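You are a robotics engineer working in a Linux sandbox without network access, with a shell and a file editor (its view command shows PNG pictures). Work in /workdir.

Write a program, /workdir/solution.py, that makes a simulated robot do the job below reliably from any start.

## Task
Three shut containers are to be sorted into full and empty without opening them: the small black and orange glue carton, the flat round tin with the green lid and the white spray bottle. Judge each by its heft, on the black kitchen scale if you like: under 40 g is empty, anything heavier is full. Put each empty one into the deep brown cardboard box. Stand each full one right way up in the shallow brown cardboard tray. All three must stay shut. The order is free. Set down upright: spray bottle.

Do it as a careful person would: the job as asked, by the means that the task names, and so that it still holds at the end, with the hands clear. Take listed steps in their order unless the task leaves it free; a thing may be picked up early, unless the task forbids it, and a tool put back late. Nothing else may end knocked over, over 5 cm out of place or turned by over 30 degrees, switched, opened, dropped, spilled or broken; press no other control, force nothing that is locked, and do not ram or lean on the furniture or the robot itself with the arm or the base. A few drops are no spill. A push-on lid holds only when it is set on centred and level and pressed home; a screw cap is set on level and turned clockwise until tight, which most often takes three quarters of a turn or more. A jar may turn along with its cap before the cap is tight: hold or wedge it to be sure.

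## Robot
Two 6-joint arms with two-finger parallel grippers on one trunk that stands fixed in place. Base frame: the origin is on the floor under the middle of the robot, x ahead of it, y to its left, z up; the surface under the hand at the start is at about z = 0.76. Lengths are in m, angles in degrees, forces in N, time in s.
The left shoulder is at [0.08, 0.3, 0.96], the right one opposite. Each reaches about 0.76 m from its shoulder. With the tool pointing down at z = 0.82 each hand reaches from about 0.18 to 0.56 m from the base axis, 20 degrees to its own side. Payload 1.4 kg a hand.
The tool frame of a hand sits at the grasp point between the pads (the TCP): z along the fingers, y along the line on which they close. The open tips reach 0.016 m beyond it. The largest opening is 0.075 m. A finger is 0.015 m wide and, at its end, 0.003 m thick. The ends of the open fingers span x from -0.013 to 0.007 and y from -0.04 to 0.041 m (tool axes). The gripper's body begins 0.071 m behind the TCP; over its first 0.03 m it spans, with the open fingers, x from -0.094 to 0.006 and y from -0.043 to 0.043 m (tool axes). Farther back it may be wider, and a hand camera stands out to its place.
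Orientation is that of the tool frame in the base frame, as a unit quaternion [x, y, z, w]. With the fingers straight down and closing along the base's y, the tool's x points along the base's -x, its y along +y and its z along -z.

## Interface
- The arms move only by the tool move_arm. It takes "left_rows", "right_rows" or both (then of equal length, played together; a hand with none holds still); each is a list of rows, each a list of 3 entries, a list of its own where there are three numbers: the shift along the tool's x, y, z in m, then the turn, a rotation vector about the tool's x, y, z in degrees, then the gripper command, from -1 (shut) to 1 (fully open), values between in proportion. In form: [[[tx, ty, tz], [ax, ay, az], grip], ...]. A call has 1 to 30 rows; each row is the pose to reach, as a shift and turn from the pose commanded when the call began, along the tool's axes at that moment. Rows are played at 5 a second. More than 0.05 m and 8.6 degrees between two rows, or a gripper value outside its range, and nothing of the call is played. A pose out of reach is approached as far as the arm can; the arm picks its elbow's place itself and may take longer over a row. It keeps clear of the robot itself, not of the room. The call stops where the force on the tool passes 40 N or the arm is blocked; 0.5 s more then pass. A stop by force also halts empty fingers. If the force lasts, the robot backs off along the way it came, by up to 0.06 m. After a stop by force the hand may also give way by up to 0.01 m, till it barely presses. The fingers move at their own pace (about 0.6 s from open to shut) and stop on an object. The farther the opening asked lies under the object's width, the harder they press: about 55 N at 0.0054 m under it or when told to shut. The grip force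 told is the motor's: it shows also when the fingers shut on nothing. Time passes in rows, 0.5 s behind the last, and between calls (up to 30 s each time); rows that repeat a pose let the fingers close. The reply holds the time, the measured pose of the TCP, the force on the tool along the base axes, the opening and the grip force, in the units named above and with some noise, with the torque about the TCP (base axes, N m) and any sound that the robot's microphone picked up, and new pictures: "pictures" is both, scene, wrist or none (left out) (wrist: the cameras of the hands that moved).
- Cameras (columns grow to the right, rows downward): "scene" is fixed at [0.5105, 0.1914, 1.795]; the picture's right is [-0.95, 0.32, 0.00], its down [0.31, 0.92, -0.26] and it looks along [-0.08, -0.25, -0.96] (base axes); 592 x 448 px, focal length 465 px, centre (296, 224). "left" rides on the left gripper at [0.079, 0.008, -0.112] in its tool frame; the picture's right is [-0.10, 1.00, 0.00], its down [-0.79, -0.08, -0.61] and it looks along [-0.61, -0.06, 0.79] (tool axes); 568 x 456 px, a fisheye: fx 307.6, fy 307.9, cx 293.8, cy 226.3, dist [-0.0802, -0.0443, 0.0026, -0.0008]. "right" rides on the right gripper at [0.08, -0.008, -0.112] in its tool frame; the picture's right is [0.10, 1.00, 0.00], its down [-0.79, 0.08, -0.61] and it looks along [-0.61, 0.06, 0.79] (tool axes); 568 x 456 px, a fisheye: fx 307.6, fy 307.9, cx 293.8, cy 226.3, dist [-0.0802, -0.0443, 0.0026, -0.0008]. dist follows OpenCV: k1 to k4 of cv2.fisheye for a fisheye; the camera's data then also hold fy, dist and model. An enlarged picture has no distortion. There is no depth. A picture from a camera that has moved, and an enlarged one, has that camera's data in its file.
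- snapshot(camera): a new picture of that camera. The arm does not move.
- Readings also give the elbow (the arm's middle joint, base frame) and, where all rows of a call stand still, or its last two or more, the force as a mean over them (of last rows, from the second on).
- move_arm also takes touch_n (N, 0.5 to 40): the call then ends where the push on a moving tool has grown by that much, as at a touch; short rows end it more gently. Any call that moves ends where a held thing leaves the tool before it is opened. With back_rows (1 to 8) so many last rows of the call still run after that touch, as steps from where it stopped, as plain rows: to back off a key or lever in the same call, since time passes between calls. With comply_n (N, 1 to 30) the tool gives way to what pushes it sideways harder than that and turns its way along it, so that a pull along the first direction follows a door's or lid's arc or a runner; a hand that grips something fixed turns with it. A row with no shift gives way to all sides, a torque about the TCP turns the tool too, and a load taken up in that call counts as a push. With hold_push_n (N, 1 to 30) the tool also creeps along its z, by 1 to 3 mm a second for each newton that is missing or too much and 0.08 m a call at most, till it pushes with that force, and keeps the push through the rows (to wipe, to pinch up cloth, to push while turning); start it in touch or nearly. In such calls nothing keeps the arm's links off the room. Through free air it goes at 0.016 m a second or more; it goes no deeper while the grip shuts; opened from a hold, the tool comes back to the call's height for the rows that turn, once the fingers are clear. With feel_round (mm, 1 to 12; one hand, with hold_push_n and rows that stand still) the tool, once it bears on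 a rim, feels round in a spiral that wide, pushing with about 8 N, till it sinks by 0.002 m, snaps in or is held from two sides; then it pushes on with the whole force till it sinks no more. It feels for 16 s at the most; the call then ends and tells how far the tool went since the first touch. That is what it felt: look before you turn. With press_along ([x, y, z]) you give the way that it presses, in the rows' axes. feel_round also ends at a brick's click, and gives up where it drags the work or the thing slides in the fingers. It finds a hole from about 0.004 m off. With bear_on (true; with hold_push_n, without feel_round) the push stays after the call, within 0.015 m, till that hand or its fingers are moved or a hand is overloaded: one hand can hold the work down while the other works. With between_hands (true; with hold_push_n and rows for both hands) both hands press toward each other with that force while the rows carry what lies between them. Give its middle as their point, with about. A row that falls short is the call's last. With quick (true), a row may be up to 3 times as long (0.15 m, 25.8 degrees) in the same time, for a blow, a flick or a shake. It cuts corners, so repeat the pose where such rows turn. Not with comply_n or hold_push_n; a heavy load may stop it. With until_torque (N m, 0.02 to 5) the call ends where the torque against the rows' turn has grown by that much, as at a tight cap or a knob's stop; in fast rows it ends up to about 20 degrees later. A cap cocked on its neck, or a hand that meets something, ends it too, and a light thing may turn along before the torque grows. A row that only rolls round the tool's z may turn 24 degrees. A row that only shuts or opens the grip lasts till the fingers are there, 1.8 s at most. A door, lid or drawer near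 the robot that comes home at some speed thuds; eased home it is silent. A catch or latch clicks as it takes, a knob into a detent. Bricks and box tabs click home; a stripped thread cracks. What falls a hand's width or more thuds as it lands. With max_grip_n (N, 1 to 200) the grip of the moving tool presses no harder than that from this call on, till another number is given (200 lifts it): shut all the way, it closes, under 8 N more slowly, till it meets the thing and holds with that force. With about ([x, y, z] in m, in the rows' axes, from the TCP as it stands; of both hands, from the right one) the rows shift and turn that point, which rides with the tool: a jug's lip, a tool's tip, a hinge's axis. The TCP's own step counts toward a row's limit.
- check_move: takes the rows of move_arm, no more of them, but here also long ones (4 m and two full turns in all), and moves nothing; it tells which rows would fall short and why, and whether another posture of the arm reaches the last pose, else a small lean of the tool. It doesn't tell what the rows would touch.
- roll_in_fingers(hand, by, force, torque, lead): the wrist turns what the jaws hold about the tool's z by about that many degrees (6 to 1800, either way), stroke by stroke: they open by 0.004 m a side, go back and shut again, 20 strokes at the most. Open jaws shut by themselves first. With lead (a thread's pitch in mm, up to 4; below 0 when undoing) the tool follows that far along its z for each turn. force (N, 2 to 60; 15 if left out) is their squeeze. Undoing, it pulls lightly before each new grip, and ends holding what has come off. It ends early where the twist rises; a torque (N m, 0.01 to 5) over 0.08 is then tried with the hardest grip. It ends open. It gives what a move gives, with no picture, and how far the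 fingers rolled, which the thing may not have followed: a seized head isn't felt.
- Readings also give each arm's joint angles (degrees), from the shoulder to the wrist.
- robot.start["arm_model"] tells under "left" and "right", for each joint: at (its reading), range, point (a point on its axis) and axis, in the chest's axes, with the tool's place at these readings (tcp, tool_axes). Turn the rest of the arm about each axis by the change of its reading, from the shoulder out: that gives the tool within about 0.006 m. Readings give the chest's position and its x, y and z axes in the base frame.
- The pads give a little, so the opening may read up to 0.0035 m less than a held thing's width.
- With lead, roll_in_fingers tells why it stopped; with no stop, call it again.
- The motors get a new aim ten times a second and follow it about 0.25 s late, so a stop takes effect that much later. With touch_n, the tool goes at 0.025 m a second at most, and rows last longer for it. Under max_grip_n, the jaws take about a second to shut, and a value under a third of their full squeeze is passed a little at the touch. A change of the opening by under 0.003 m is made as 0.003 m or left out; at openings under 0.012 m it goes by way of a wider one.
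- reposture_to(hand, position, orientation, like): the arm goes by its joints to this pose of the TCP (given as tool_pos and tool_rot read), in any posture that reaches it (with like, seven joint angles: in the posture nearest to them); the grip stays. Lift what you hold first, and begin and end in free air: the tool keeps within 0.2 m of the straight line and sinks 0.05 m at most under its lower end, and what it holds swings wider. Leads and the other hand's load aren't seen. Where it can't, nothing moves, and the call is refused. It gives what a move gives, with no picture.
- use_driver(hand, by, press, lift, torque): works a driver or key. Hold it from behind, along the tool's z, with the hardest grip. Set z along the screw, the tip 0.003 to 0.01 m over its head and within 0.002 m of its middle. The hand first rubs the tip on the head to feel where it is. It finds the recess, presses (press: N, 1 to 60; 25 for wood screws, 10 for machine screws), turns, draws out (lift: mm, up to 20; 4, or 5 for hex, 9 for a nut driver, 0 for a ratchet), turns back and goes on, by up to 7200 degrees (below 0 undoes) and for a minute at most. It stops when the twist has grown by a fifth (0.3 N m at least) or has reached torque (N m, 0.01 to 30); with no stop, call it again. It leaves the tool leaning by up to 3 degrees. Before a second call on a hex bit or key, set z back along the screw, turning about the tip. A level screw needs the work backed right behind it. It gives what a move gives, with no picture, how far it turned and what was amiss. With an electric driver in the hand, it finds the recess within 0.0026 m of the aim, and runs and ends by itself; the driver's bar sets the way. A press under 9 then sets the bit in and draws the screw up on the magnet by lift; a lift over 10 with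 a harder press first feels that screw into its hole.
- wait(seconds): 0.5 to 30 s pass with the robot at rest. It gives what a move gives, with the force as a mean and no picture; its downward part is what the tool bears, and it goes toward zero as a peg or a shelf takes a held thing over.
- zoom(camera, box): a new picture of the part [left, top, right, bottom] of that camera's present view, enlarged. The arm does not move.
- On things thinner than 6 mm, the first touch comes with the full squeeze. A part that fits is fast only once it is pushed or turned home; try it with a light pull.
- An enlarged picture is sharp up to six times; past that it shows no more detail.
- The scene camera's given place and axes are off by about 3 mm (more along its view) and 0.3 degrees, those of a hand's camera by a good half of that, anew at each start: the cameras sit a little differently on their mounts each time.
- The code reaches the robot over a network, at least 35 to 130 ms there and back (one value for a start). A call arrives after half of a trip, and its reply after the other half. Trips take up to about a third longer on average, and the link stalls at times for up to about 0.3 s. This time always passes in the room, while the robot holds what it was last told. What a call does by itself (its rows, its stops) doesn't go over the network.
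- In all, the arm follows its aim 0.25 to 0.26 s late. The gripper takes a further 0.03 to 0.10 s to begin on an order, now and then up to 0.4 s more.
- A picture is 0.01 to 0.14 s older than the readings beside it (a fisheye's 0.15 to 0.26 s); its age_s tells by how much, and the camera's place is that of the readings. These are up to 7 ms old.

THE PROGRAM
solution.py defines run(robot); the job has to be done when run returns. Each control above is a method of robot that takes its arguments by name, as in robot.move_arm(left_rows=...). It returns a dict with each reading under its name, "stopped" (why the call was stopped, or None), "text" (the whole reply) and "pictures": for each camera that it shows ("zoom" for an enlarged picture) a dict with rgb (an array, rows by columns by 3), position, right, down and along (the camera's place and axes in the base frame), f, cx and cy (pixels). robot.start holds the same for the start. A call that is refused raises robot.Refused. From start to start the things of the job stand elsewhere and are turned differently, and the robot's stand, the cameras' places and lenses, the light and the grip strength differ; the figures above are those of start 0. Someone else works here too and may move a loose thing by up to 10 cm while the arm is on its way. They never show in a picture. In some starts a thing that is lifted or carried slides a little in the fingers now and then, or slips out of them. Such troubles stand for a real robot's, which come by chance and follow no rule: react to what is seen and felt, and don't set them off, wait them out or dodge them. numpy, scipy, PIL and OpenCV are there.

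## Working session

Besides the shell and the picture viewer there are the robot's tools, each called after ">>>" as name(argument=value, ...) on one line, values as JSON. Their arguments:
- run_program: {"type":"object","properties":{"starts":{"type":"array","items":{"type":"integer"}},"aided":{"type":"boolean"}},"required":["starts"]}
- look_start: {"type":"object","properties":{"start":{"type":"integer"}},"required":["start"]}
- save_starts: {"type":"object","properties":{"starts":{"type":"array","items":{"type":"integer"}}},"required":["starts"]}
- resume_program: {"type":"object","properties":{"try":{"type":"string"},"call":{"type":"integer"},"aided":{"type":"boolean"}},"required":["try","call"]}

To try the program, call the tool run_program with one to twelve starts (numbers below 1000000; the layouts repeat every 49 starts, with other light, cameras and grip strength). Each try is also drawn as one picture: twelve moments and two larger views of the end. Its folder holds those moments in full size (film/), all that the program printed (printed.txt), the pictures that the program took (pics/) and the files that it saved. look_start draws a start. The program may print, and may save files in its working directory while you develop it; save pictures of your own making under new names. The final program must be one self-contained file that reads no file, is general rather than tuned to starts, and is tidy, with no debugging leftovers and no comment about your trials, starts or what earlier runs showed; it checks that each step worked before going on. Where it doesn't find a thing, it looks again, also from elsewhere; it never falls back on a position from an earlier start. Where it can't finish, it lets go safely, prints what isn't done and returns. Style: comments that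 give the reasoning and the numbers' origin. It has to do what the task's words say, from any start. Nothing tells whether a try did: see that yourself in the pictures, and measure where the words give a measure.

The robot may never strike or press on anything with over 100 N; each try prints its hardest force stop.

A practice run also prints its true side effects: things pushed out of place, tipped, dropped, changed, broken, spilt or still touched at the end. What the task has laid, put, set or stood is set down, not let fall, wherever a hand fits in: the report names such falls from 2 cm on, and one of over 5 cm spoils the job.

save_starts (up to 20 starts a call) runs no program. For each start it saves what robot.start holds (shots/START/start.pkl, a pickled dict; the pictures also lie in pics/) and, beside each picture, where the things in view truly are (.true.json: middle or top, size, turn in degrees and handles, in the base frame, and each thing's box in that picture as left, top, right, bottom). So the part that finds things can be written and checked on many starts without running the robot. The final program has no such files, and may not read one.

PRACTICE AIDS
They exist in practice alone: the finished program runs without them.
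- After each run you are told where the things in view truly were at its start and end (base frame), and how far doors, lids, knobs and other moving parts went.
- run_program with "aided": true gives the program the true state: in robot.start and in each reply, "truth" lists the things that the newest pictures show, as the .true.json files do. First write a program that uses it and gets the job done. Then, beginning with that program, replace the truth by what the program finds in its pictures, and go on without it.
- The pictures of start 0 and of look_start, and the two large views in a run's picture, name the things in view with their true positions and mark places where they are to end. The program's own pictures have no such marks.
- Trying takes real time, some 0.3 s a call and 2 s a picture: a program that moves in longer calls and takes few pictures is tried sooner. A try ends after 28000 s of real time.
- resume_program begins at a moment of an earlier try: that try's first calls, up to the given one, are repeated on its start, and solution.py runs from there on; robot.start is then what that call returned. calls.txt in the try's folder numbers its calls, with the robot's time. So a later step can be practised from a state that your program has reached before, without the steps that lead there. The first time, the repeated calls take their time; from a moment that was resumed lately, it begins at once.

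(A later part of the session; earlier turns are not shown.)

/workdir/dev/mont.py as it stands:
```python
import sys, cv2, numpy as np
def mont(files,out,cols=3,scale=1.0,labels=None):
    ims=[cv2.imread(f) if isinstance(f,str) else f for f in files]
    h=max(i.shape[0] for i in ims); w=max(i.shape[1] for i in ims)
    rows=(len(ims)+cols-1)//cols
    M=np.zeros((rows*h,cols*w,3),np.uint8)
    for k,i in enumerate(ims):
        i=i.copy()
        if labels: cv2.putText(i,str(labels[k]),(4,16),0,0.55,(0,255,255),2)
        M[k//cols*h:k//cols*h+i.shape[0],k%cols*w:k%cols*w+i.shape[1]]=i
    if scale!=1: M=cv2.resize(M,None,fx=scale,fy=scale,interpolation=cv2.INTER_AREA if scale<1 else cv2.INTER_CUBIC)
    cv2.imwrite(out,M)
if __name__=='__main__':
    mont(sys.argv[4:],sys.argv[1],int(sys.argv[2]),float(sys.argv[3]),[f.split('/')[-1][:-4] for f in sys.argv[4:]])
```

>>> run_program(starts=[168,169,170,171,172,173,174,175,176,177,178,179])

```text
start 168: the program ran to its end; ended at 390 s after 214 calls; force stops 0; side effects: none; picture: runs/057_start168/film.png
truly, at the start (base frame, m): glue box middle [0.376, -0.05, 0.773], turned 52.0 degrees; packing box middle [0.427, -0.287, 0.802], turned 77.0 degrees; needle tin middle [0.55, -0.1, 0.768], turned 90.0 degrees; carton lid top [0.407, 0.206, 0.764], turned 84.0 degrees; spray bottle middle [0.604, 0.124, 0.895], turned -142.0 degrees; box lid middle [0.407, 0.206, 0.772], turned 84.0 degrees; glue box flap middle [0.346, -0.091, 0.777], turned to 90.0 degrees (shut 90.0, open 0.0); kitchen scale middle [0.48, -0.52, 0.769], turned -90.0 degrees; tin lid middle [0.55, -0.1, 0.774], turned 90.0 degrees; mixing cup middle [0.65, 0.25, 0.781], turned 90.0 degrees; kitchen scale tare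 button middle [0.394, -0.575, 0.779], slid to -0.0 (shut 0.0, open 0.002); spray bottle trigger middle [0.633, 0.146, 0.985], turned to -0.0 degrees (shut 0.0, open 20.0); slotted base middle [0.67, -0.36, 0.763], turned 94.0 degrees; glue cap middle [0.72, 0.306, 0.771], turned -144.0 degrees; napkin holder middle [0.715, 0.125, 0.797], turned 88.0 degrees; napkin holder middle [0.715, -0.125, 0.797], turned 93.0 degrees
truly, at the end (base frame, m): glue box middle [0.423, -0.297, 0.777], turned 77.0 degrees; packing box middle [0.427, -0.287, 0.802], turned 77.0 degrees; needle tin middle [0.397, 0.136, 0.771], turned 159.0 degrees; carton lid top [0.407, 0.207, 0.764], turned 84.0 degrees; spray bottle middle [0.414, 0.264, 0.899], turned -126.0 degrees; spray bottle trigger middle [0.435, 0.294, 0.989], turned to -0.0 degrees (shut 0.0, open 20.0)
truly, parts that move: glue box flap turns from 90 (shut) to 0 (open) degrees: 90 at the start, 90 to 90 on the way, 90 at the end; kitchen scale tare button slides from 0 (shut) to 2 (open) mm: -0 at the start, -0 to -0 on the way, -0 at the end; spray bottle trigger turns from 0 (shut) to 20 (open) degrees: -0 at the start, -0 to -0 on the way, -0 at the end
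The carton weighs 6 g.
The tin weighs 57 g.
The bottle weighs about 769 g.
All three are sorted.

start 169: the program ran to its end; ended at 499 s after 258 calls; force stops 0; side effects: none; picture: runs/057_start169/film.png
truly, at the start (base frame, m): glue box middle [0.354, 0.062, 0.773], turned 84.0 degrees; packing box middle [0.454, -0.222, 0.802], turned -5.0 degrees; needle tin middle [0.55, 0.0, 0.768], turned 90.0 degrees; carton lid top [0.493, 0.398, 0.764], turned -78.0 degrees; spray bottle middle [0.578, 0.103, 0.895], turned 1.0 degrees; kitchen scale middle [0.48, -0.42, 0.769], turned -90.0 degrees; box lid middle [0.493, 0.398, 0.772], turned -78.0 degrees; kitchen scale tare button middle [0.394, -0.475, 0.779], slid to -0.0 (shut 0.0, open 0.002); spray bottle trigger middle [0.542, 0.103, 0.985], turned to -0.0 degrees (shut 0.0, open 20.0); mixing cup middle [0.65, 0.35, 0.781], turned 90.0 degrees; slotted base middle [0.67, -0.26, 0.763], turned 94.0 degrees; glue box flap middle [0.348, 0.012, 0.777], turned to 90.0 degrees (shut 90.0, open 0.0); napkin holder middle [0.715, 0.225, 0.797], turned 88.0 degrees; tin lid middle [0.55, 0.0, 0.774], turned 90.0 degrees; engraved panel middle [0.708, -0.423, 0.761], turned 96.0 degrees; napkin holder middle [0.728, 0.1, 0.797], turned 86.0 degrees
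truly, at the end (base frame, m): glue box middle [0.418, -0.218, 0.777], turned -5.0 degrees; packing box middle [0.454, -0.222, 0.802], turned -5.0 degrees; carton lid top [0.494, 0.398, 0.764], turned -78.0 degrees; spray bottle middle [0.476, 0.434, 0.899], turned 57.0 degrees; spray bottle trigger middle [0.456, 0.404, 0.989], turned to -0.0 degrees (shut 0.0, open 20.0)
truly, parts that move: kitchen scale tare button slides from 0 (shut) to 2 (open) mm: -0 at the start, -0 to -0 on the way, -0 at the end; spray bottle trigger turns from 0 (shut) to 20 (open) degrees: -0 at the start, -0 to -0 on the way, -0 at the end; glue box flap turns from 90 (shut) to 0 (open) degrees: 90 at the start, 90 to 90 on the way, 90 at the end
The carton weighs 6 g.
Trying again: the carton isn't where it seemed to be.
The tin weighs 57 g.
The bottle weighs about 734 g.
All three are sorted.

start 170: the program ran to its end; ended at 416 s after 235 calls; force stops 0; side effects: none; picture: runs/057_start170/film.png
truly, at the start (base frame, m): glue box middle [0.414, -0.053, 0.773], turned -16.0 degrees; packing box middle [0.453, -0.265, 0.802], turned 4.0 degrees; needle tin middle [0.55, -0.05, 0.768], turned 90.0 degrees; carton lid top [0.434, 0.234, 0.764], turned 94.0 degrees; spray bottle middle [0.573, 0.05, 0.895], turned 180.0 degrees; box lid middle [0.434, 0.234, 0.772], turned 94.0 degrees; kitchen scale middle [0.48, -0.47, 0.769], turned -90.0 degrees; kitchen scale tare button middle [0.394, -0.525, 0.779], slid to -0.0 (shut 0.0, open 0.002); mixing cup middle [0.65, 0.3, 0.781], turned 90.0 degrees; glue box flap middle [0.366, -0.039, 0.777], turned to 90.0 degrees (shut 90.0, open 0.0); slotted base middle [0.67, -0.31, 0.763], turned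 94.0 degrees; tin lid middle [0.55, -0.05, 0.774], turned 90.0 degrees; spray bottle trigger middle [0.609, 0.05, 0.985], turned to -0.0 degrees (shut 0.0, open 20.0); glue cap middle [0.72, 0.356, 0.771], turned -144.0 degrees; napkin holder middle [0.715, 0.175, 0.797], turned 88.0 degrees; engraved panel middle [0.708, -0.473, 0.761], turned 96.0 degrees
truly, at the end (base frame, m): glue box middle [0.444, -0.269, 0.777], turned 4.0 degrees; packing box middle [0.453, -0.265, 0.802], turned 4.0 degrees; needle tin middle [0.434, 0.175, 0.771], turned 124.0 degrees; carton lid top [0.435, 0.234, 0.764], turned 94.0 degrees; spray bottle middle [0.428, 0.277, 0.899], turned 138.0 degrees
truly, parts that move: kitchen scale tare button slides from 0 (shut) to 2 (open) mm: -0 at the start, -0 to -0 on the way, -0 at the end; glue box flap turns from 90 (shut) to 0 (open) degrees: 90 at the start, 90 to 90 on the way, 90 at the end; spray bottle trigger turns from 0 (shut) to 20 (open) degrees: -0 at the start, -0 to -0 on the way, -0 at the end
The carton weighs 6 g.
The tin weighs 57 g.
The bottle weighs about 731 g.
All three are sorted.

start 171: the program ran to its end; ended at 467 s after 238 calls; force stops 0; side effects: none; picture: runs/057_start171/film.png
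truly, at the start (base frame, m): glue box middle [0.456, 0.005, 0.773], turned 171.0 degrees; packing box middle [0.539, -0.262, 0.802], turned -172.0 degrees; needle tin middle [0.6, -0.05, 0.768], turned 90.0 degrees; carton lid top [0.454, 0.337, 0.764], turned -108.0 degrees; spray bottle middle [0.602, 0.189, 0.895], turned 88.0 degrees; kitchen scale middle [0.53, -0.47, 0.769], turned -90.0 degrees; kitchen scale tare button middle [0.444, -0.525, 0.779], slid to -0.0 (shut 0.0, open 0.002); glue box flap middle [0.506, -0.002, 0.777], turned to 90.0 degrees (shut 90.0, open 0.0); tin lid middle [0.6, -0.05, 0.774], turned 90.0 degrees; slotted base middle [0.72, -0.31, 0.763], turned 94.0 degrees; spray bottle trigger middle [0.601, 0.152, 0.985], turned to -0.0 degrees (shut 0.0, open 20.0); box lid middle [0.454, 0.337, 0.772], turned -108.0 degrees; engraved panel middle [0.758, -0.473, 0.761], turned 96.0 degrees; napkin holder middle [0.765, -0.075, 0.797], turned 93.0 degrees
truly, at the end (base frame, m): glue box middle [0.516, -0.267, 0.777], turned -172.0 degrees; packing box middle [0.539, -0.262, 0.802], turned -172.0 degrees; carton lid top [0.454, 0.337, 0.764], turned -108.0 degrees; spray bottle middle [0.477, 0.381, 0.899], turned -153.0 degrees
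truly, parts that move: kitchen scale tare button slides from 0 (shut) to 2 (open) mm: -0 at the start, -0 to -0 on the way, -0 at the end; glue box flap turns from 90 (shut) to 0 (open) degrees: 90 at the start, 90 to 90 on the way, 90 at the end; spray bottle trigger turns from 0 (shut) to 20 (open) degrees: -0 at the start, -0 to -0 on the way, -0 at the end
The carton weighs 6 g.
The tin weighs 57 g.
The bottle weighs about 749 g.
All three are sorted.

start 172: the program ran to its end; ended at 468 s after 244 calls; force stops 0; side effects: none; picture: runs/057_start172/film.png
truly, at the start (base frame, m): glue box middle [0.4, -0.198, 0.773], turned 161.0 degrees; packing box middle [0.453, -0.325, 0.802], turned -178.0 degrees; needle tin middle [0.5, -0.1, 0.768], turned 90.0 degrees; carton lid top [0.429, 0.263, 0.764], turned -113.0 degrees; spray bottle middle [0.388, 0.022, 0.895], turned -104.0 degrees; box lid middle [0.429, 0.263, 0.772], turned -113.0 degrees; glue box flap middle [0.448, -0.214, 0.777], turned to 90.0 degrees (shut 90.0, open 0.0); mixing cup middle [0.6, 0.25, 0.781], turned 90.0 degrees; kitchen scale middle [0.43, -0.52, 0.769], turned -90.0 degrees; tin lid middle [0.5, -0.1, 0.774], turned 90.0 degrees; slotted base middle [0.62, -0.36, 0.763], turned 94.0 degrees; glue cap middle [0.67, 0.306, 0.771], turned -144.0 degrees; kitchen scale tare button middle [0.344, -0.575, 0.779], slid to -0.0 (shut 0.0, open 0.002); glue tube middle [0.707, 0.325, 0.766], turned -144.0 degrees; napkin holder middle [0.665, 0.125, 0.797], turned 88.0 degrees; napkin holder middle [0.665, -0.125, 0.797], turned 93.0 degrees
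truly, at the end (base frame, m): glue box middle [0.458, -0.328, 0.777], turned -177.0 degrees; packing box middle [0.453, -0.325, 0.802], turned -178.0 degrees; needle tin middle [0.399, 0.199, 0.771], turned 125.0 degrees; carton lid top [0.429, 0.263, 0.764], turned -113.0 degrees; spray bottle middle [0.454, 0.317, 0.899], turned -143.0 degrees
truly, parts that move: glue box flap turns from 90 (shut) to 0 (open) degrees: 90 at the start, 90 to 90 on the way, 90 at the end; kitchen scale tare button slides from 0 (shut) to 2 (open) mm: -0 at the start, -0 to -0 on the way, -0 at the end; spray bottle trigger turns from 0 (shut) to 20 (open) degrees: -0 at the start, -0 to -0 on the way, -0 at the end
The carton weighs 6 g.
The tin weighs 57 g.
The bottle weighs about 828 g.
Trying again: the tray isn't where it seemed to be.
All three are sorted.

start 173: the program ran to its end; ended at 598 s after 325 calls; force stops 0; side effects: none; picture: runs/057_start173/film.png
truly, at the start (base frame, m): glue box middle [0.493, 0.066, 0.773], turned -8.0 degrees; packing box middle [0.539, -0.289, 0.802], turned -158.0 degrees; needle tin middle [0.6, -0.1, 0.768], turned 90.0 degrees; carton lid top [0.56, 0.243, 0.764], turned -78.0 degrees; spray bottle middle [0.648, -0.003, 0.895], turned 2.0 degrees; box lid middle [0.56, 0.243, 0.772], turned -78.0 degrees; glue box flap middle [0.443, 0.073, 0.777], turned to 90.0 degrees (shut 90.0, open 0.0); kitchen scale middle [0.53, -0.52, 0.769], turned -90.0 degrees; kitchen scale tare button middle [0.444, -0.575, 0.779], slid to -0.0 (shut 0.0, open 0.002); tin lid middle [0.6, -0.1, 0.774], turned 90.0 degrees; mixing cup middle [0.7, 0.25, 0.781], turned 90.0 degrees; slotted base middle [0.72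, -0.36, 0.763], turned 94.0 degrees; spray bottle trigger middle [0.611, -0.004, 0.985], turned to -0.0 degrees (shut 0.0, open 20.0); glue cap middle [0.77, 0.306, 0.771], turned -144.0 degrees; napkin holder middle [0.765, -0.125, 0.797], turned 93.0 degrees; napkin holder middle [0.765, 0.125, 0.797], turned 88.0 degrees
truly, at the end (base frame, m): glue box middle [0.508, -0.3, 0.777], turned 22.0 degrees; packing box middle [0.539, -0.289, 0.802], turned -158.0 degrees; carton lid top [0.56, 0.243, 0.764], turned -78.0 degrees; spray bottle middle [0.545, 0.284, 0.899], turned 56.0 degrees
truly, parts that move: glue box flap turns from 90 (shut) to 0 (open) degrees: 90 at the start, 90 to 90 on the way, 90 at the end; kitchen scale tare button slides from 0 (shut) to 2 (open) mm: -0 at the start, -0 to -0 on the way, -0 at the end; spray bottle trigger turns from 0 (shut) to 20 (open) degrees: -0 at the start, -0 to -0 on the way, -0 at the end
Trying again: the carton isn't where it seemed to be.
The carton weighs 5 g.
The tin weighs 57 g.
The bottle weighs about 801 g.
All three are sorted.

start 174: the program ran to its end; ended at 407 s after 217 calls; force stops 0; side effects: none; picture: runs/057_start174/film.png
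truly, at the start (base frame, m): glue box middle [0.444, -0.018, 0.773], turned 47.0 degrees; packing box middle [0.443, -0.188, 0.802], turned 4.0 degrees; carton lid top [0.42, 0.233, 0.764], turned 51.0 degrees; spray bottle middle [0.62, 0.157, 0.895], turned -73.0 degrees; kitchen scale middle [0.48, -0.47, 0.769], turned -90.0 degrees; kitchen scale tare button middle [0.394, -0.525, 0.779], slid to -0.0 (shut 0.0, open 0.002); glue box flap middle [0.41, -0.055, 0.777], turned to 90.0 degrees (shut 90.0, open 0.0); slotted base middle [0.67, -0.31, 0.763], turned 94.0 degrees; tin lid middle [0.55, -0.05, 0.774], turned 90.0 degrees; box lid middle [0.42, 0.233, 0.772], turned 51.0 degrees; engraved panel middle [0.708, -0.473, 0.761], turned 96.0 degrees; spray bottle trigger middle [0.61, 0.192, 0.985], turned to -0.0 degrees (shut 0.0, open 20.0); napkin holder middle [0.715, -0.075, 0.797], turned 93.0 degrees; plain panel middle [0.698, -0.597, 0.761], turned 85.0 degrees
truly, at the end (base frame, m): glue box middle [0.444, -0.19, 0.777], turned 4.0 degrees; packing box middle [0.443, -0.188, 0.802], turned 4.0 degrees; needle tin middle [0.376, 0.181, 0.771], turned 125.0 degrees; carton lid top [0.42, 0.233, 0.764], turned 51.0 degrees; spray bottle middle [0.457, 0.273, 0.899], turned 5.0 degrees; spray bottle trigger middle [0.42, 0.27, 0.989], turned to -0.0 degrees (shut 0.0, open 20.0)
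truly, parts that move: kitchen scale tare button slides from 0 (shut) to 2 (open) mm: -0 at the start, -0 to -0 on the way, -0 at the end; glue box flap turns from 90 (shut) to 0 (open) degrees: 90 at the start, 90 to 90 on the way, 90 at the end; spray bottle trigger turns from 0 (shut) to 20 (open) degrees: -0 at the start, -0 to -0 on the way, -0 at the end
The carton weighs 6 g.
The tin weighs 57 g.
The bottle weighs about 858 g.
All three are sorted.

start 175: the program ran to its end; ended at 413 s after 224 calls; force stops 0; side effects: none; picture: runs/057_start175/film.png
truly, at the start (base frame, m): glue box middle [0.406, -0.072, 0.773], turned 6.0 degrees; packing box middle [0.413, -0.247, 0.802], turned 0.0 degrees; needle tin middle [0.55, -0.1, 0.768], turned 90.0 degrees; carton lid top [0.398, 0.147, 0.764], turned -96.0 degrees; spray bottle middle [0.609, 0.115, 0.895], turned -68.0 degrees; box lid middle [0.398, 0.147, 0.772], turned -96.0 degrees; glue box flap middle [0.356, -0.078, 0.777], turned to 90.0 degrees (shut 90.0, open 0.0); kitchen scale middle [0.48, -0.52, 0.769], turned -90.0 degrees; spray bottle trigger middle [0.595, 0.149, 0.985], turned to -0.0 degrees (shut 0.0, open 20.0); tin lid middle [0.55, -0.1, 0.774], turned 90.0 degrees; mixing cup middle [0.65, 0.25, 0.781], turned 90.0 degrees; kitchen scale tare button middle [0.394, -0.575, 0.779], slid to -0.0 (shut 0.0, open 0.002); slotted base middle [0.67, -0.36, 0.763], turned 94.0 degrees; glue cap middle [0.72, 0.306, 0.771], turned -144.0 degrees; napkin holder middle [0.715, 0.125, 0.797], turned 88.0 degrees; napkin holder middle [0.715, -0.125, 0.797], turned 93.0 degrees
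truly, at the end (base frame, m): glue box middle [0.409, -0.247, 0.777], turned 0.0 degrees; packing box middle [0.413, -0.247, 0.802], turned 0.0 degrees; needle tin middle [0.387, 0.076, 0.771], turned 131.0 degrees; carton lid top [0.399, 0.147, 0.764], turned -96.0 degrees; spray bottle middle [0.397, 0.196, 0.899], turned -49.0 degrees
truly, parts that move: glue box flap turns from 90 (shut) to 0 (open) degrees: 90 at the start, 90 to 90 on the way, 90 at the end; spray bottle trigger turns from 0 (shut) to 20 (open) degrees: -0 at the start, -0 to -0 on the way, -0 at the end; kitchen scale tare button slides from 0 (shut) to 2 (open) mm: -0 at the start, -0 to -0 on the way, -0 at the end
The carton weighs 6 g.
The tin weighs 57 g.
The bottle weighs about 731 g.
All three are sorted.

start 176: the program ran to its end; ended at 502 s after 273 calls; force stops 0; side effects: none; picture: runs/057_start176/film.png
truly, at the start (base frame, m): glue box middle [0.46, -0.009, 0.773], turned 56.0 degrees; packing box middle [0.564, -0.238, 0.802], turned 21.0 degrees; carton lid top [0.481, 0.289, 0.764], turned -88.0 degrees; spray bottle middle [0.741, 0.0, 0.895], turned 90.0 degrees; box lid middle [0.481, 0.289, 0.772], turned -88.0 degrees; kitchen scale tare button middle [0.494, -0.525, 0.779], slid to -0.0 (shut 0.0, open 0.002); glue box flap middle [0.432, -0.052, 0.777], turned to 90.0 degrees (shut 90.0, open 0.0); kitchen scale middle [0.58, -0.47, 0.769], turned -90.0 degrees; mixing cup middle [0.75, 0.3, 0.781], turned 90.0 degrees; tin lid middle [0.65, -0.05, 0.774], turned 90.0 degrees; slotted base middle [0.77, -0.31, 0.763], turned 94.0 degrees; glue cap middle [0.82, 0.356, 0.771], turned -144.0 degrees; spray bottle trigger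 middle [0.741, -0.036, 0.985], turned to -0.0 degrees (shut 0.0, open 20.0); napkin holder middle [0.815, 0.175, 0.797], turned 88.0 degrees
truly, at the end (base frame, m): glue box middle [0.531, -0.253, 0.777], turned 20.0 degrees; packing box middle [0.564, -0.238, 0.802], turned 21.0 degrees; needle tin middle [0.481, 0.241, 0.771], turned 137.0 degrees; carton lid top [0.481, 0.289, 0.764], turned -88.0 degrees; spray bottle middle [0.473, 0.339, 0.899], turned 140.0 degrees
truly, parts that move: kitchen scale tare button slides from 0 (shut) to 2 (open) mm: -0 at the start, -0 to -0 on the way, -0 at the end; glue box flap turns from 90 (shut) to 0 (open) degrees: 90 at the start, 90 to 90 on the way, 90 at the end; spray bottle trigger turns from 0 (shut) to 20 (open) degrees: -0 at the start, -0 to -0 on the way, -0 at the end
Trying again: the carton isn't where it seemed to be.
The carton weighs 6 g.
The tin weighs 57 g.
The bottle weighs about 856 g.
All three are sorted.

start 177: the program ran to its end; ended at 583 s after 285 calls; force stops 0; side effects: none; picture: runs/057_start177/film.png
truly, at the start (base frame, m): glue box middle [0.43, 0.016, 0.773], turned 53.0 degrees; packing box middle [0.446, -0.239, 0.802], turned 146.0 degrees; needle tin middle [0.55, -0.05, 0.768], turned 90.0 degrees; carton lid top [0.423, 0.296, 0.764], turned 27.0 degrees; spray bottle middle [0.619, 0.089, 0.895], turned -94.0 degrees; box lid middle [0.423, 0.296, 0.772], turned 27.0 degrees; kitchen scale middle [0.48, -0.47, 0.769], turned -90.0 degrees; kitchen scale tare button middle [0.394, -0.525, 0.779], slid to -0.0 (shut 0.0, open 0.002); mixing cup middle [0.65, 0.3, 0.781], turned 90.0 degrees; glue box flap middle [0.4, -0.025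, 0.777], turned to 90.0 degrees (shut 90.0, open 0.0); slotted base middle [0.67, -0.31, 0.763], turned 94.0 degrees; spray bottle trigger middle [0.622, 0.126, 0.985], turned to -0.0 degrees (shut 0.0, open 20.0); tin lid middle [0.55, -0.05, 0.774], turned 90.0 degrees; glue cap middle [0.72, 0.356, 0.771], turned -144.0 degrees; napkin holder middle [0.715, 0.175, 0.797], turned 88.0 degrees; engraved panel middle [0.708, -0.473, 0.761], turned 96.0 degrees
truly, at the end (base frame, m): glue box middle [0.441, -0.236, 0.777], turned -34.0 degrees; packing box middle [0.446, -0.239, 0.802], turned 146.0 degrees; needle tin middle [0.358, 0.267, 0.771], turned 88.0 degrees; carton lid top [0.423, 0.297, 0.764], turned 27.0 degrees; spray bottle middle [0.471, 0.334, 0.899], turned -122.0 degrees
truly, parts that move: kitchen scale tare button slides from 0 (shut) to 2 (open) mm: -0 at the start, -0 to -0 on the way, -0 at the end; glue box flap turns from 90 (shut) to 0 (open) degrees: 90 at the start, 90 to 90 on the way, 90 at the end; spray bottle trigger turns from 0 (shut) to 20 (open) degrees: -0 at the start, -0 to -0 on the way, -0 at the end
Trying again: the carton isn't where it seemed to be.
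Trying again: the carton isn't where it seemed to be.
Trying again: the carton isn't where it seemed to be.
The carton weighs 6 g.
The tin weighs 57 g.
Trying again: the tin has slipped out.
The bottle weighs about 758 g.
All three are sorted.

start 178: the program ran to its end; ended at 477 s after 246 calls; force stops 0; side effects: none; picture: runs/057_start178/film.png
truly, at the start (base frame, m): glue box middle [0.455, -0.011, 0.773], turned -172.0 degrees; packing box middle [0.435, -0.222, 0.802], turned -93.0 degrees; needle tin middle [0.6, -0.1, 0.768], turned 90.0 degrees; carton lid top [0.511, 0.238, 0.764], turned 153.0 degrees; spray bottle middle [0.623, 0.0, 0.895], turned 180.0 degrees; box lid middle [0.511, 0.238, 0.772], turned 153.0 degrees; kitchen scale middle [0.53, -0.52, 0.769], turned -90.0 degrees; kitchen scale tare button middle [0.444, -0.575, 0.779], slid to -0.0 (shut 0.0, open 0.002); tin lid middle [0.6, -0.1, 0.774], turned 90.0 degrees; mixing cup middle [0.7, 0.25, 0.781], turned 90.0 degrees; glue box flap middle [0.505, -0.004, 0.777], turned to 90.0 degrees (shut 90.0, open 0.0); slotted base middle [0.72, -0.36, 0.763], turned 94.0 degrees; glue cap middle [0.77, 0.306, 0.771], turned -144.0 degrees; spray bottle trigger middle [0.659, 0.0, 0.985], turned to -0.0 degrees (shut 0.0, open 20.0); napkin holder middle [0.765, -0.125, 0.797], turned 93.0 degrees; napkin holder middle [0.765, 0.125, 0.797], turned 88.0 degrees
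truly, at the end (base frame, m): glue box middle [0.434, -0.245, 0.777], turned -93.0 degrees; packing box middle [0.435, -0.222, 0.802], turned -93.0 degrees; carton lid top [0.512, 0.238, 0.764], turned 153.0 degrees; spray bottle middle [0.556, 0.206, 0.899], turned -163.0 degrees
truly, parts that move: kitchen scale tare button slides from 0 (shut) to 2 (open) mm: -0 at the start, -0 to -0 on the way, -0 at the end; glue box flap turns from 90 (shut) to 0 (open) degrees: 90 at the start, 90 to 90 on the way, 90 at the end; spray bottle trigger turns from 0 (shut) to 20 (open) degrees: -0 at the start, -0 to -0 on the way, -0 at the end
The carton weighs 6 g.
The tin weighs 57 g.
The bottle weighs about 813 g.
All three are sorted.

start 179: the program ran to its end; ended at 454 s after 251 calls; force stops 0; side effects: none; picture: runs/057_start179/film.png
truly, at the start (base frame, m): glue box middle [0.464, 0.106, 0.773], turned 0.0 degrees; packing box middle [0.513, -0.184, 0.802], turned -1.0 degrees; needle tin middle [0.6, 0.0, 0.768], turned 90.0 degrees; carton lid top [0.522, 0.344, 0.764], turned -69.0 degrees; spray bottle middle [0.662, 0.122, 0.895], turned -72.0 degrees; box lid middle [0.522, 0.344, 0.772], turned -69.0 degrees; kitchen scale tare button middle [0.444, -0.475, 0.779], slid to -0.0 (shut 0.0, open 0.002); kitchen scale middle [0.53, -0.42, 0.769], turned -90.0 degrees; glue box flap middle [0.414, 0.106, 0.777], turned to 90.0 degrees (shut 90.0, open 0.0); spray bottle trigger middle [0.651, 0.157, 0.985], turned to -0.0 degrees (shut 0.0, open 20.0); mixing cup middle [0.7, 0.35, 0.781], turned 90.0 degrees; slotted base middle [0.72, -0.26, 0.763], turned 94.0 degrees; tin lid middle [0.6, 0.0, 0.774], turned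 90.0 degrees; napkin holder middle [0.765, 0.225, 0.797], turned 88.0 degrees; engraved panel middle [0.758, -0.423, 0.761], turned 96.0 degrees; glue cap middle [0.77, 0.406, 0.771], turned -144.0 degrees
truly, at the end (base frame, m): glue box middle [0.51, -0.185, 0.777], turned -1.0 degrees; packing box middle [0.513, -0.184, 0.802], turned -1.0 degrees; carton lid top [0.522, 0.344, 0.764], turned -69.0 degrees; spray bottle middle [0.503, 0.401, 0.899], turned -10.0 degrees; spray bottle trigger middle [0.467, 0.407, 0.989], turned to -0.0 degrees (shut 0.0, open 20.0)
truly, parts that move: kitchen scale tare button slides from 0 (shut) to 2 (open) mm: -0 at the start, -0 to -0 on the way, -0 at the end; glue box flap turns from 90 (shut) to 0 (open) degrees: 90 at the start, 90 to 90 on the way, 90 at the end; spray bottle trigger turns from 0 (shut) to 20 (open) degrees: -0 at the start, -0 to -0 on the way, -0 at the end
The carton weighs 6 g.
The tin weighs 57 g.
The bottle weighs about 895 g.
All three are sorted.
```

```bash
cd /workdir && md5sum solution.py dev/final_057.py && python3 dev/mont.py /tmp/m.png 3 1 runs/057_start{169,171,173,178,179}/film/11_*.png && ls runs/057_start169 runs/057_start169/film
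```

```text
7c8a3b06b7b7d1436c65ab730a559e57  solution.py
7c8a3b06b7b7d1436c65ab730a559e57  dev/final_057.py
runs/057_start169:
calls.txt
film
film.png
pics
printed.txt
solution.py

runs/057_start169/film:
00_0s.png
01_21s.png
02_76s.png
03_97s.png
04_140s.png
05_178s.png
06_234s.png
07_281s.png
08_342s.png
09_401s.png
10_474s.png
11_499s.png
```

View /tmp/m.png

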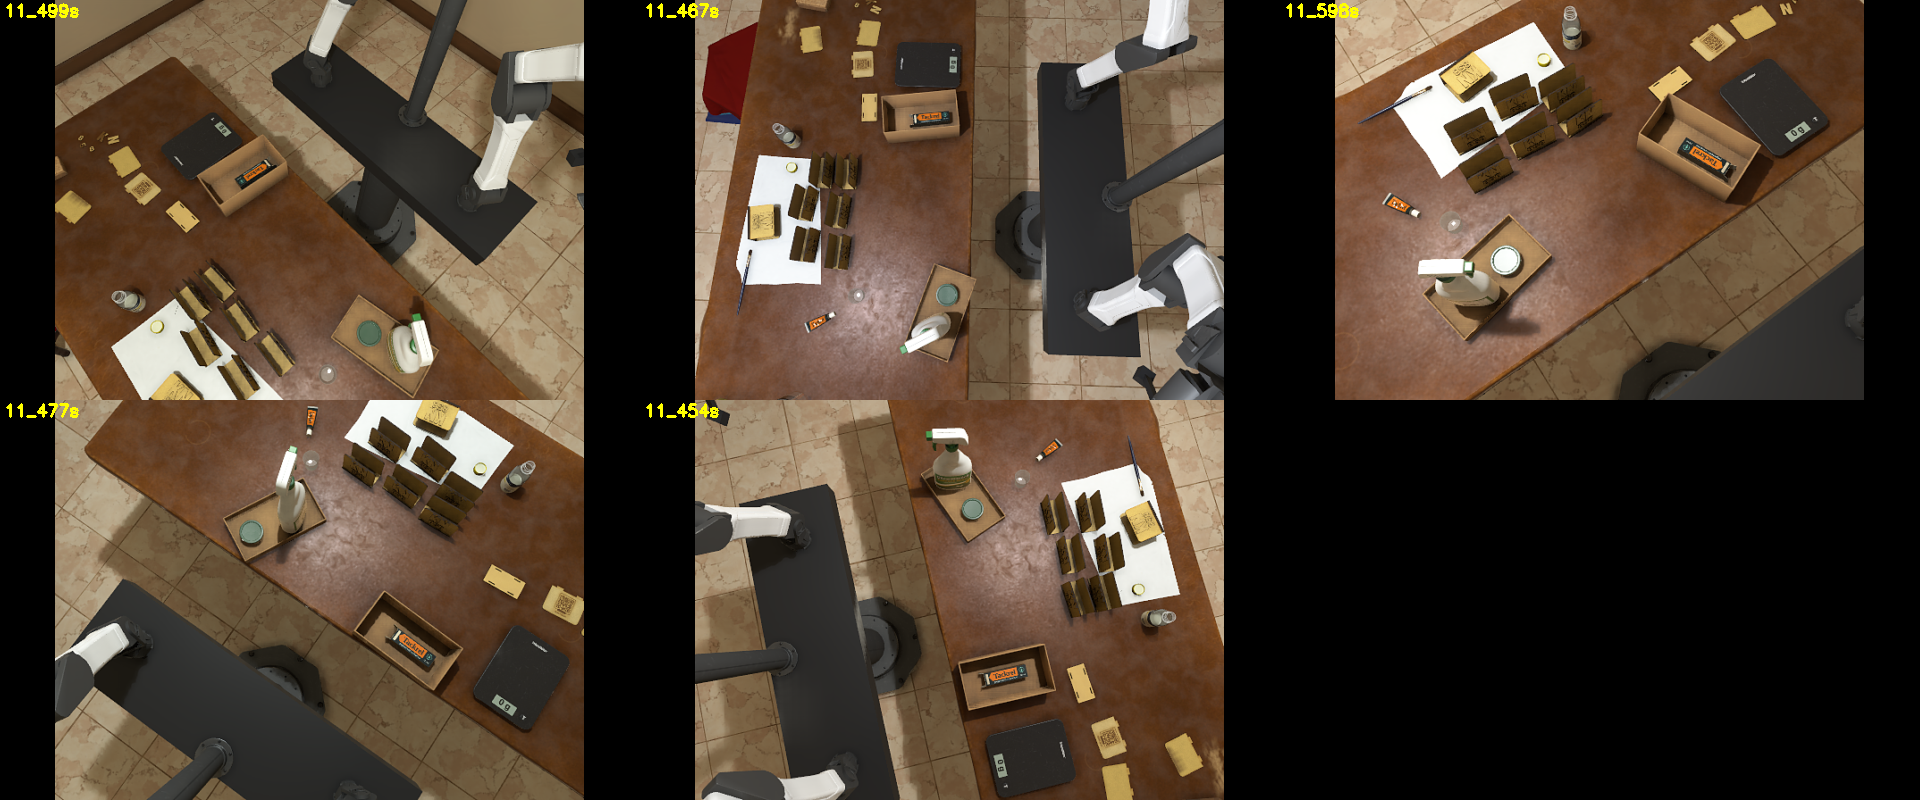

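View /workdir/runs/057_start173/film.png

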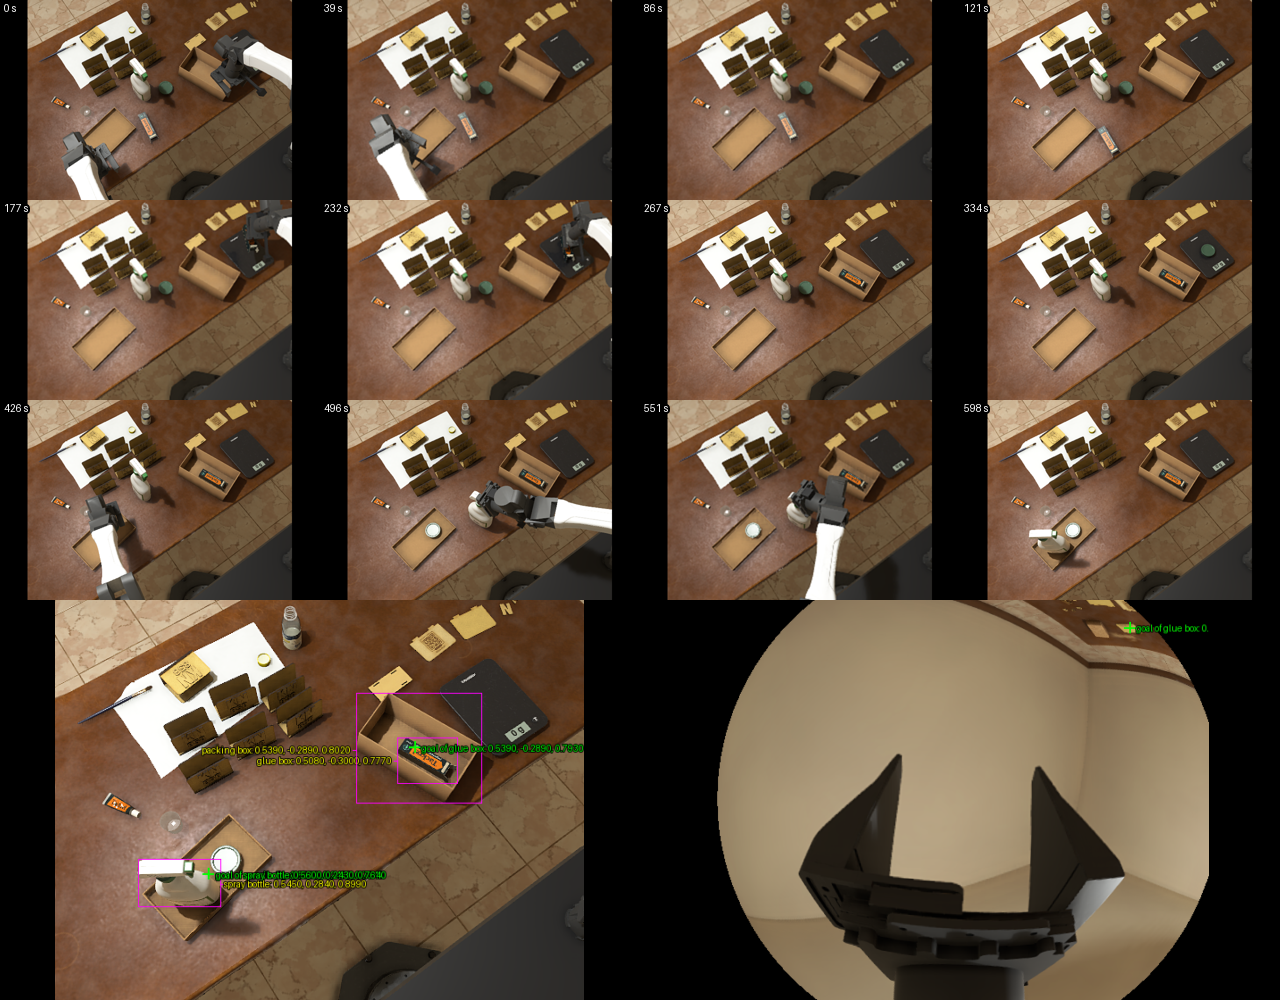

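```bash
cd /workdir && cat runs/057_start173/printed.txt; ls runs/057_start173/pics | tail -30; for s in 168 169 170 171 172 173 174 175 176 177 178 179; do echo "== $s"; cat runs/057_start$s/printed.txt; done
```

```text
Trying again: the carton isn't where it seemed to be.
The carton weighs 5 g.
The tin weighs 57 g.
The bottle weighs about 801 g.
All three are sorted.
219_scene.json
219_scene.png
220_left.json
220_left.png
228_left.json
228_left.png
232_scene.json
232_scene.png
235_right.json
235_right.png
239_right.json
239_right.png
271_scene.json
271_scene.png
289_right.json
289_right.png
294_scene.json
294_scene.png
297_left.json
297_left.png
300_left.json
300_left.png
339_scene.json
339_scene.png
358_left.json
358_left.png
362_scene.json
362_scene.png
363_zoom.json
363_zoom.png
== 168
The carton weighs 6 g.
The tin weighs 57 g.
The bottle weighs about 769 g.
All three are sorted.
== 169
The carton weighs 6 g.
Trying again: the carton isn't where it seemed to be.
The tin weighs 57 g.
The bottle weighs about 734 g.
All three are sorted.
== 170
The carton weighs 6 g.
The tin weighs 57 g.
The bottle weighs about 731 g.
All three are sorted.
== 171
The carton weighs 6 g.
The tin weighs 57 g.
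The bottle weighs about 749 g.
All three are sorted.
== 172
The carton weighs 6 g.
The tin weighs 57 g.
The bottle weighs about 828 g.
Trying again: the tray isn't where it seemed to be.
All three are sorted.
== 173
Trying again: the carton isn't where it seemed to be.
The carton weighs 5 g.
The tin weighs 57 g.
The bottle weighs about 801 g.
All three are sorted.
== 174
The carton weighs 6 g.
The tin weighs 57 g.
The bottle weighs about 858 g.
All three are sorted.
== 175
The carton weighs 6 g.
The tin weighs 57 g.
The bottle weighs about 731 g.
All three are sorted.
== 176
Trying again: the carton isn't where it seemed to be.
The carton weighs 6 g.
The tin weighs 57 g.
The bottle weighs about 856 g.
All three are sorted.
== 177
Trying again: the carton isn't where it seemed to be.
Trying again: the carton isn't where it seemed to be.
Trying again: the carton isn't where it seemed to be.
The carton weighs 6 g.
The tin weighs 57 g.
Trying again: the tin has slipped out.
The bottle weighs about 758 g.
All three are sorted.
== 178
The carton weighs 6 g.
The tin weighs 57 g.
The bottle weighs about 813 g.
All three are sorted.
== 179
The carton weighs 6 g.
The tin weighs 57 g.
The bottle weighs about 895 g.
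All three are sorted.
```

```bash
cd /workdir && python3 dev/mont.py /tmp/m2.png 3 1 runs/057_start173/pics/{220_left,228_left,297_left,300_left,358_left,363_zoom}.png
```

```text
(no output)
```

View /tmp/m2.png

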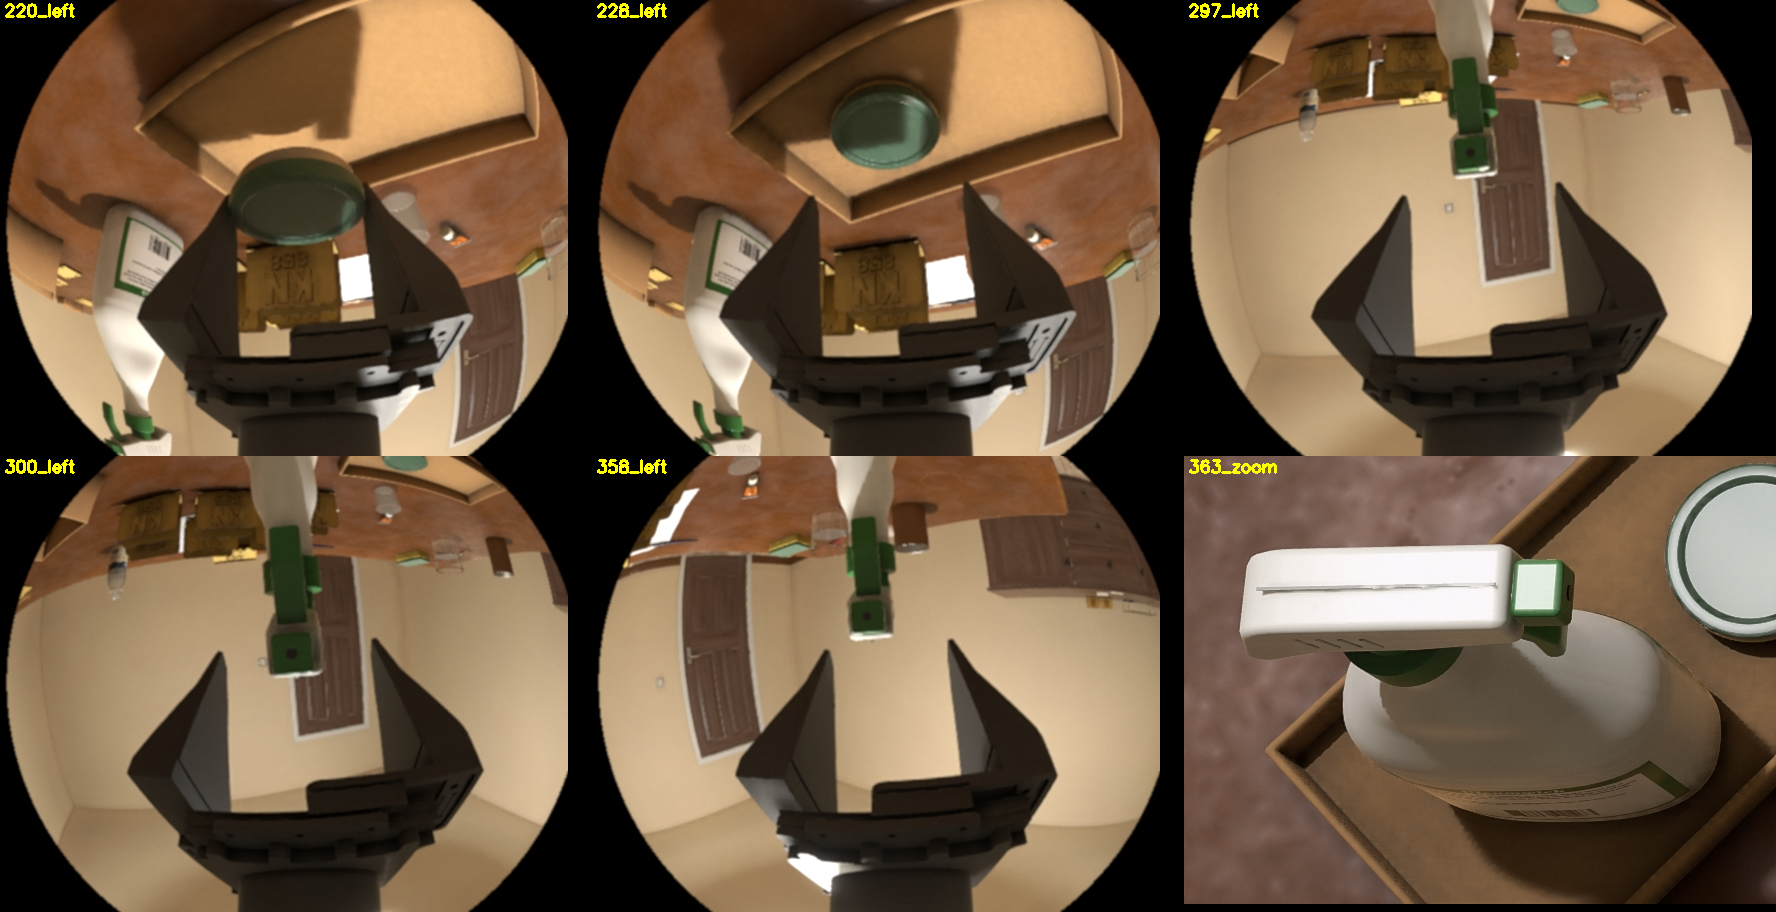

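```bash
cd /workdir && python3 dev/mont.py /tmp/m3.png 3 1 runs/057_start{168,170,172,174,175,176,177}/film/11_*.png; python3 -m py_compile solution.py && echo compiles; wc -l solution.py; grep -nE "open\(|pickle|truth|imwrite|\.save\(|np\.load|os\.|TODO|debug" solution.py | head; grep -nE "^(import|from) " solution.py; for s in 168 179; do cmp solution.py runs/057_start$s/solution.py && echo same; done
```

```text
compiles
1904 solution.py
925:    def open(self, gap):
1622:            arm.open(grasp.release)
1641:            arm.open(WIDE_OPEN)
1732:            arm.open(grasp.gap)
1745:            arm.open(grasp.gap)
11:import collections
12:import copy
13:import functools
14:import itertools
16:import cv2
17:import numpy as np
18:from scipy.ndimage import minimum_filter1d
19:from scipy.spatial import ConvexHull
20:from scipy.spatial.transform import Rotation
same
same
```

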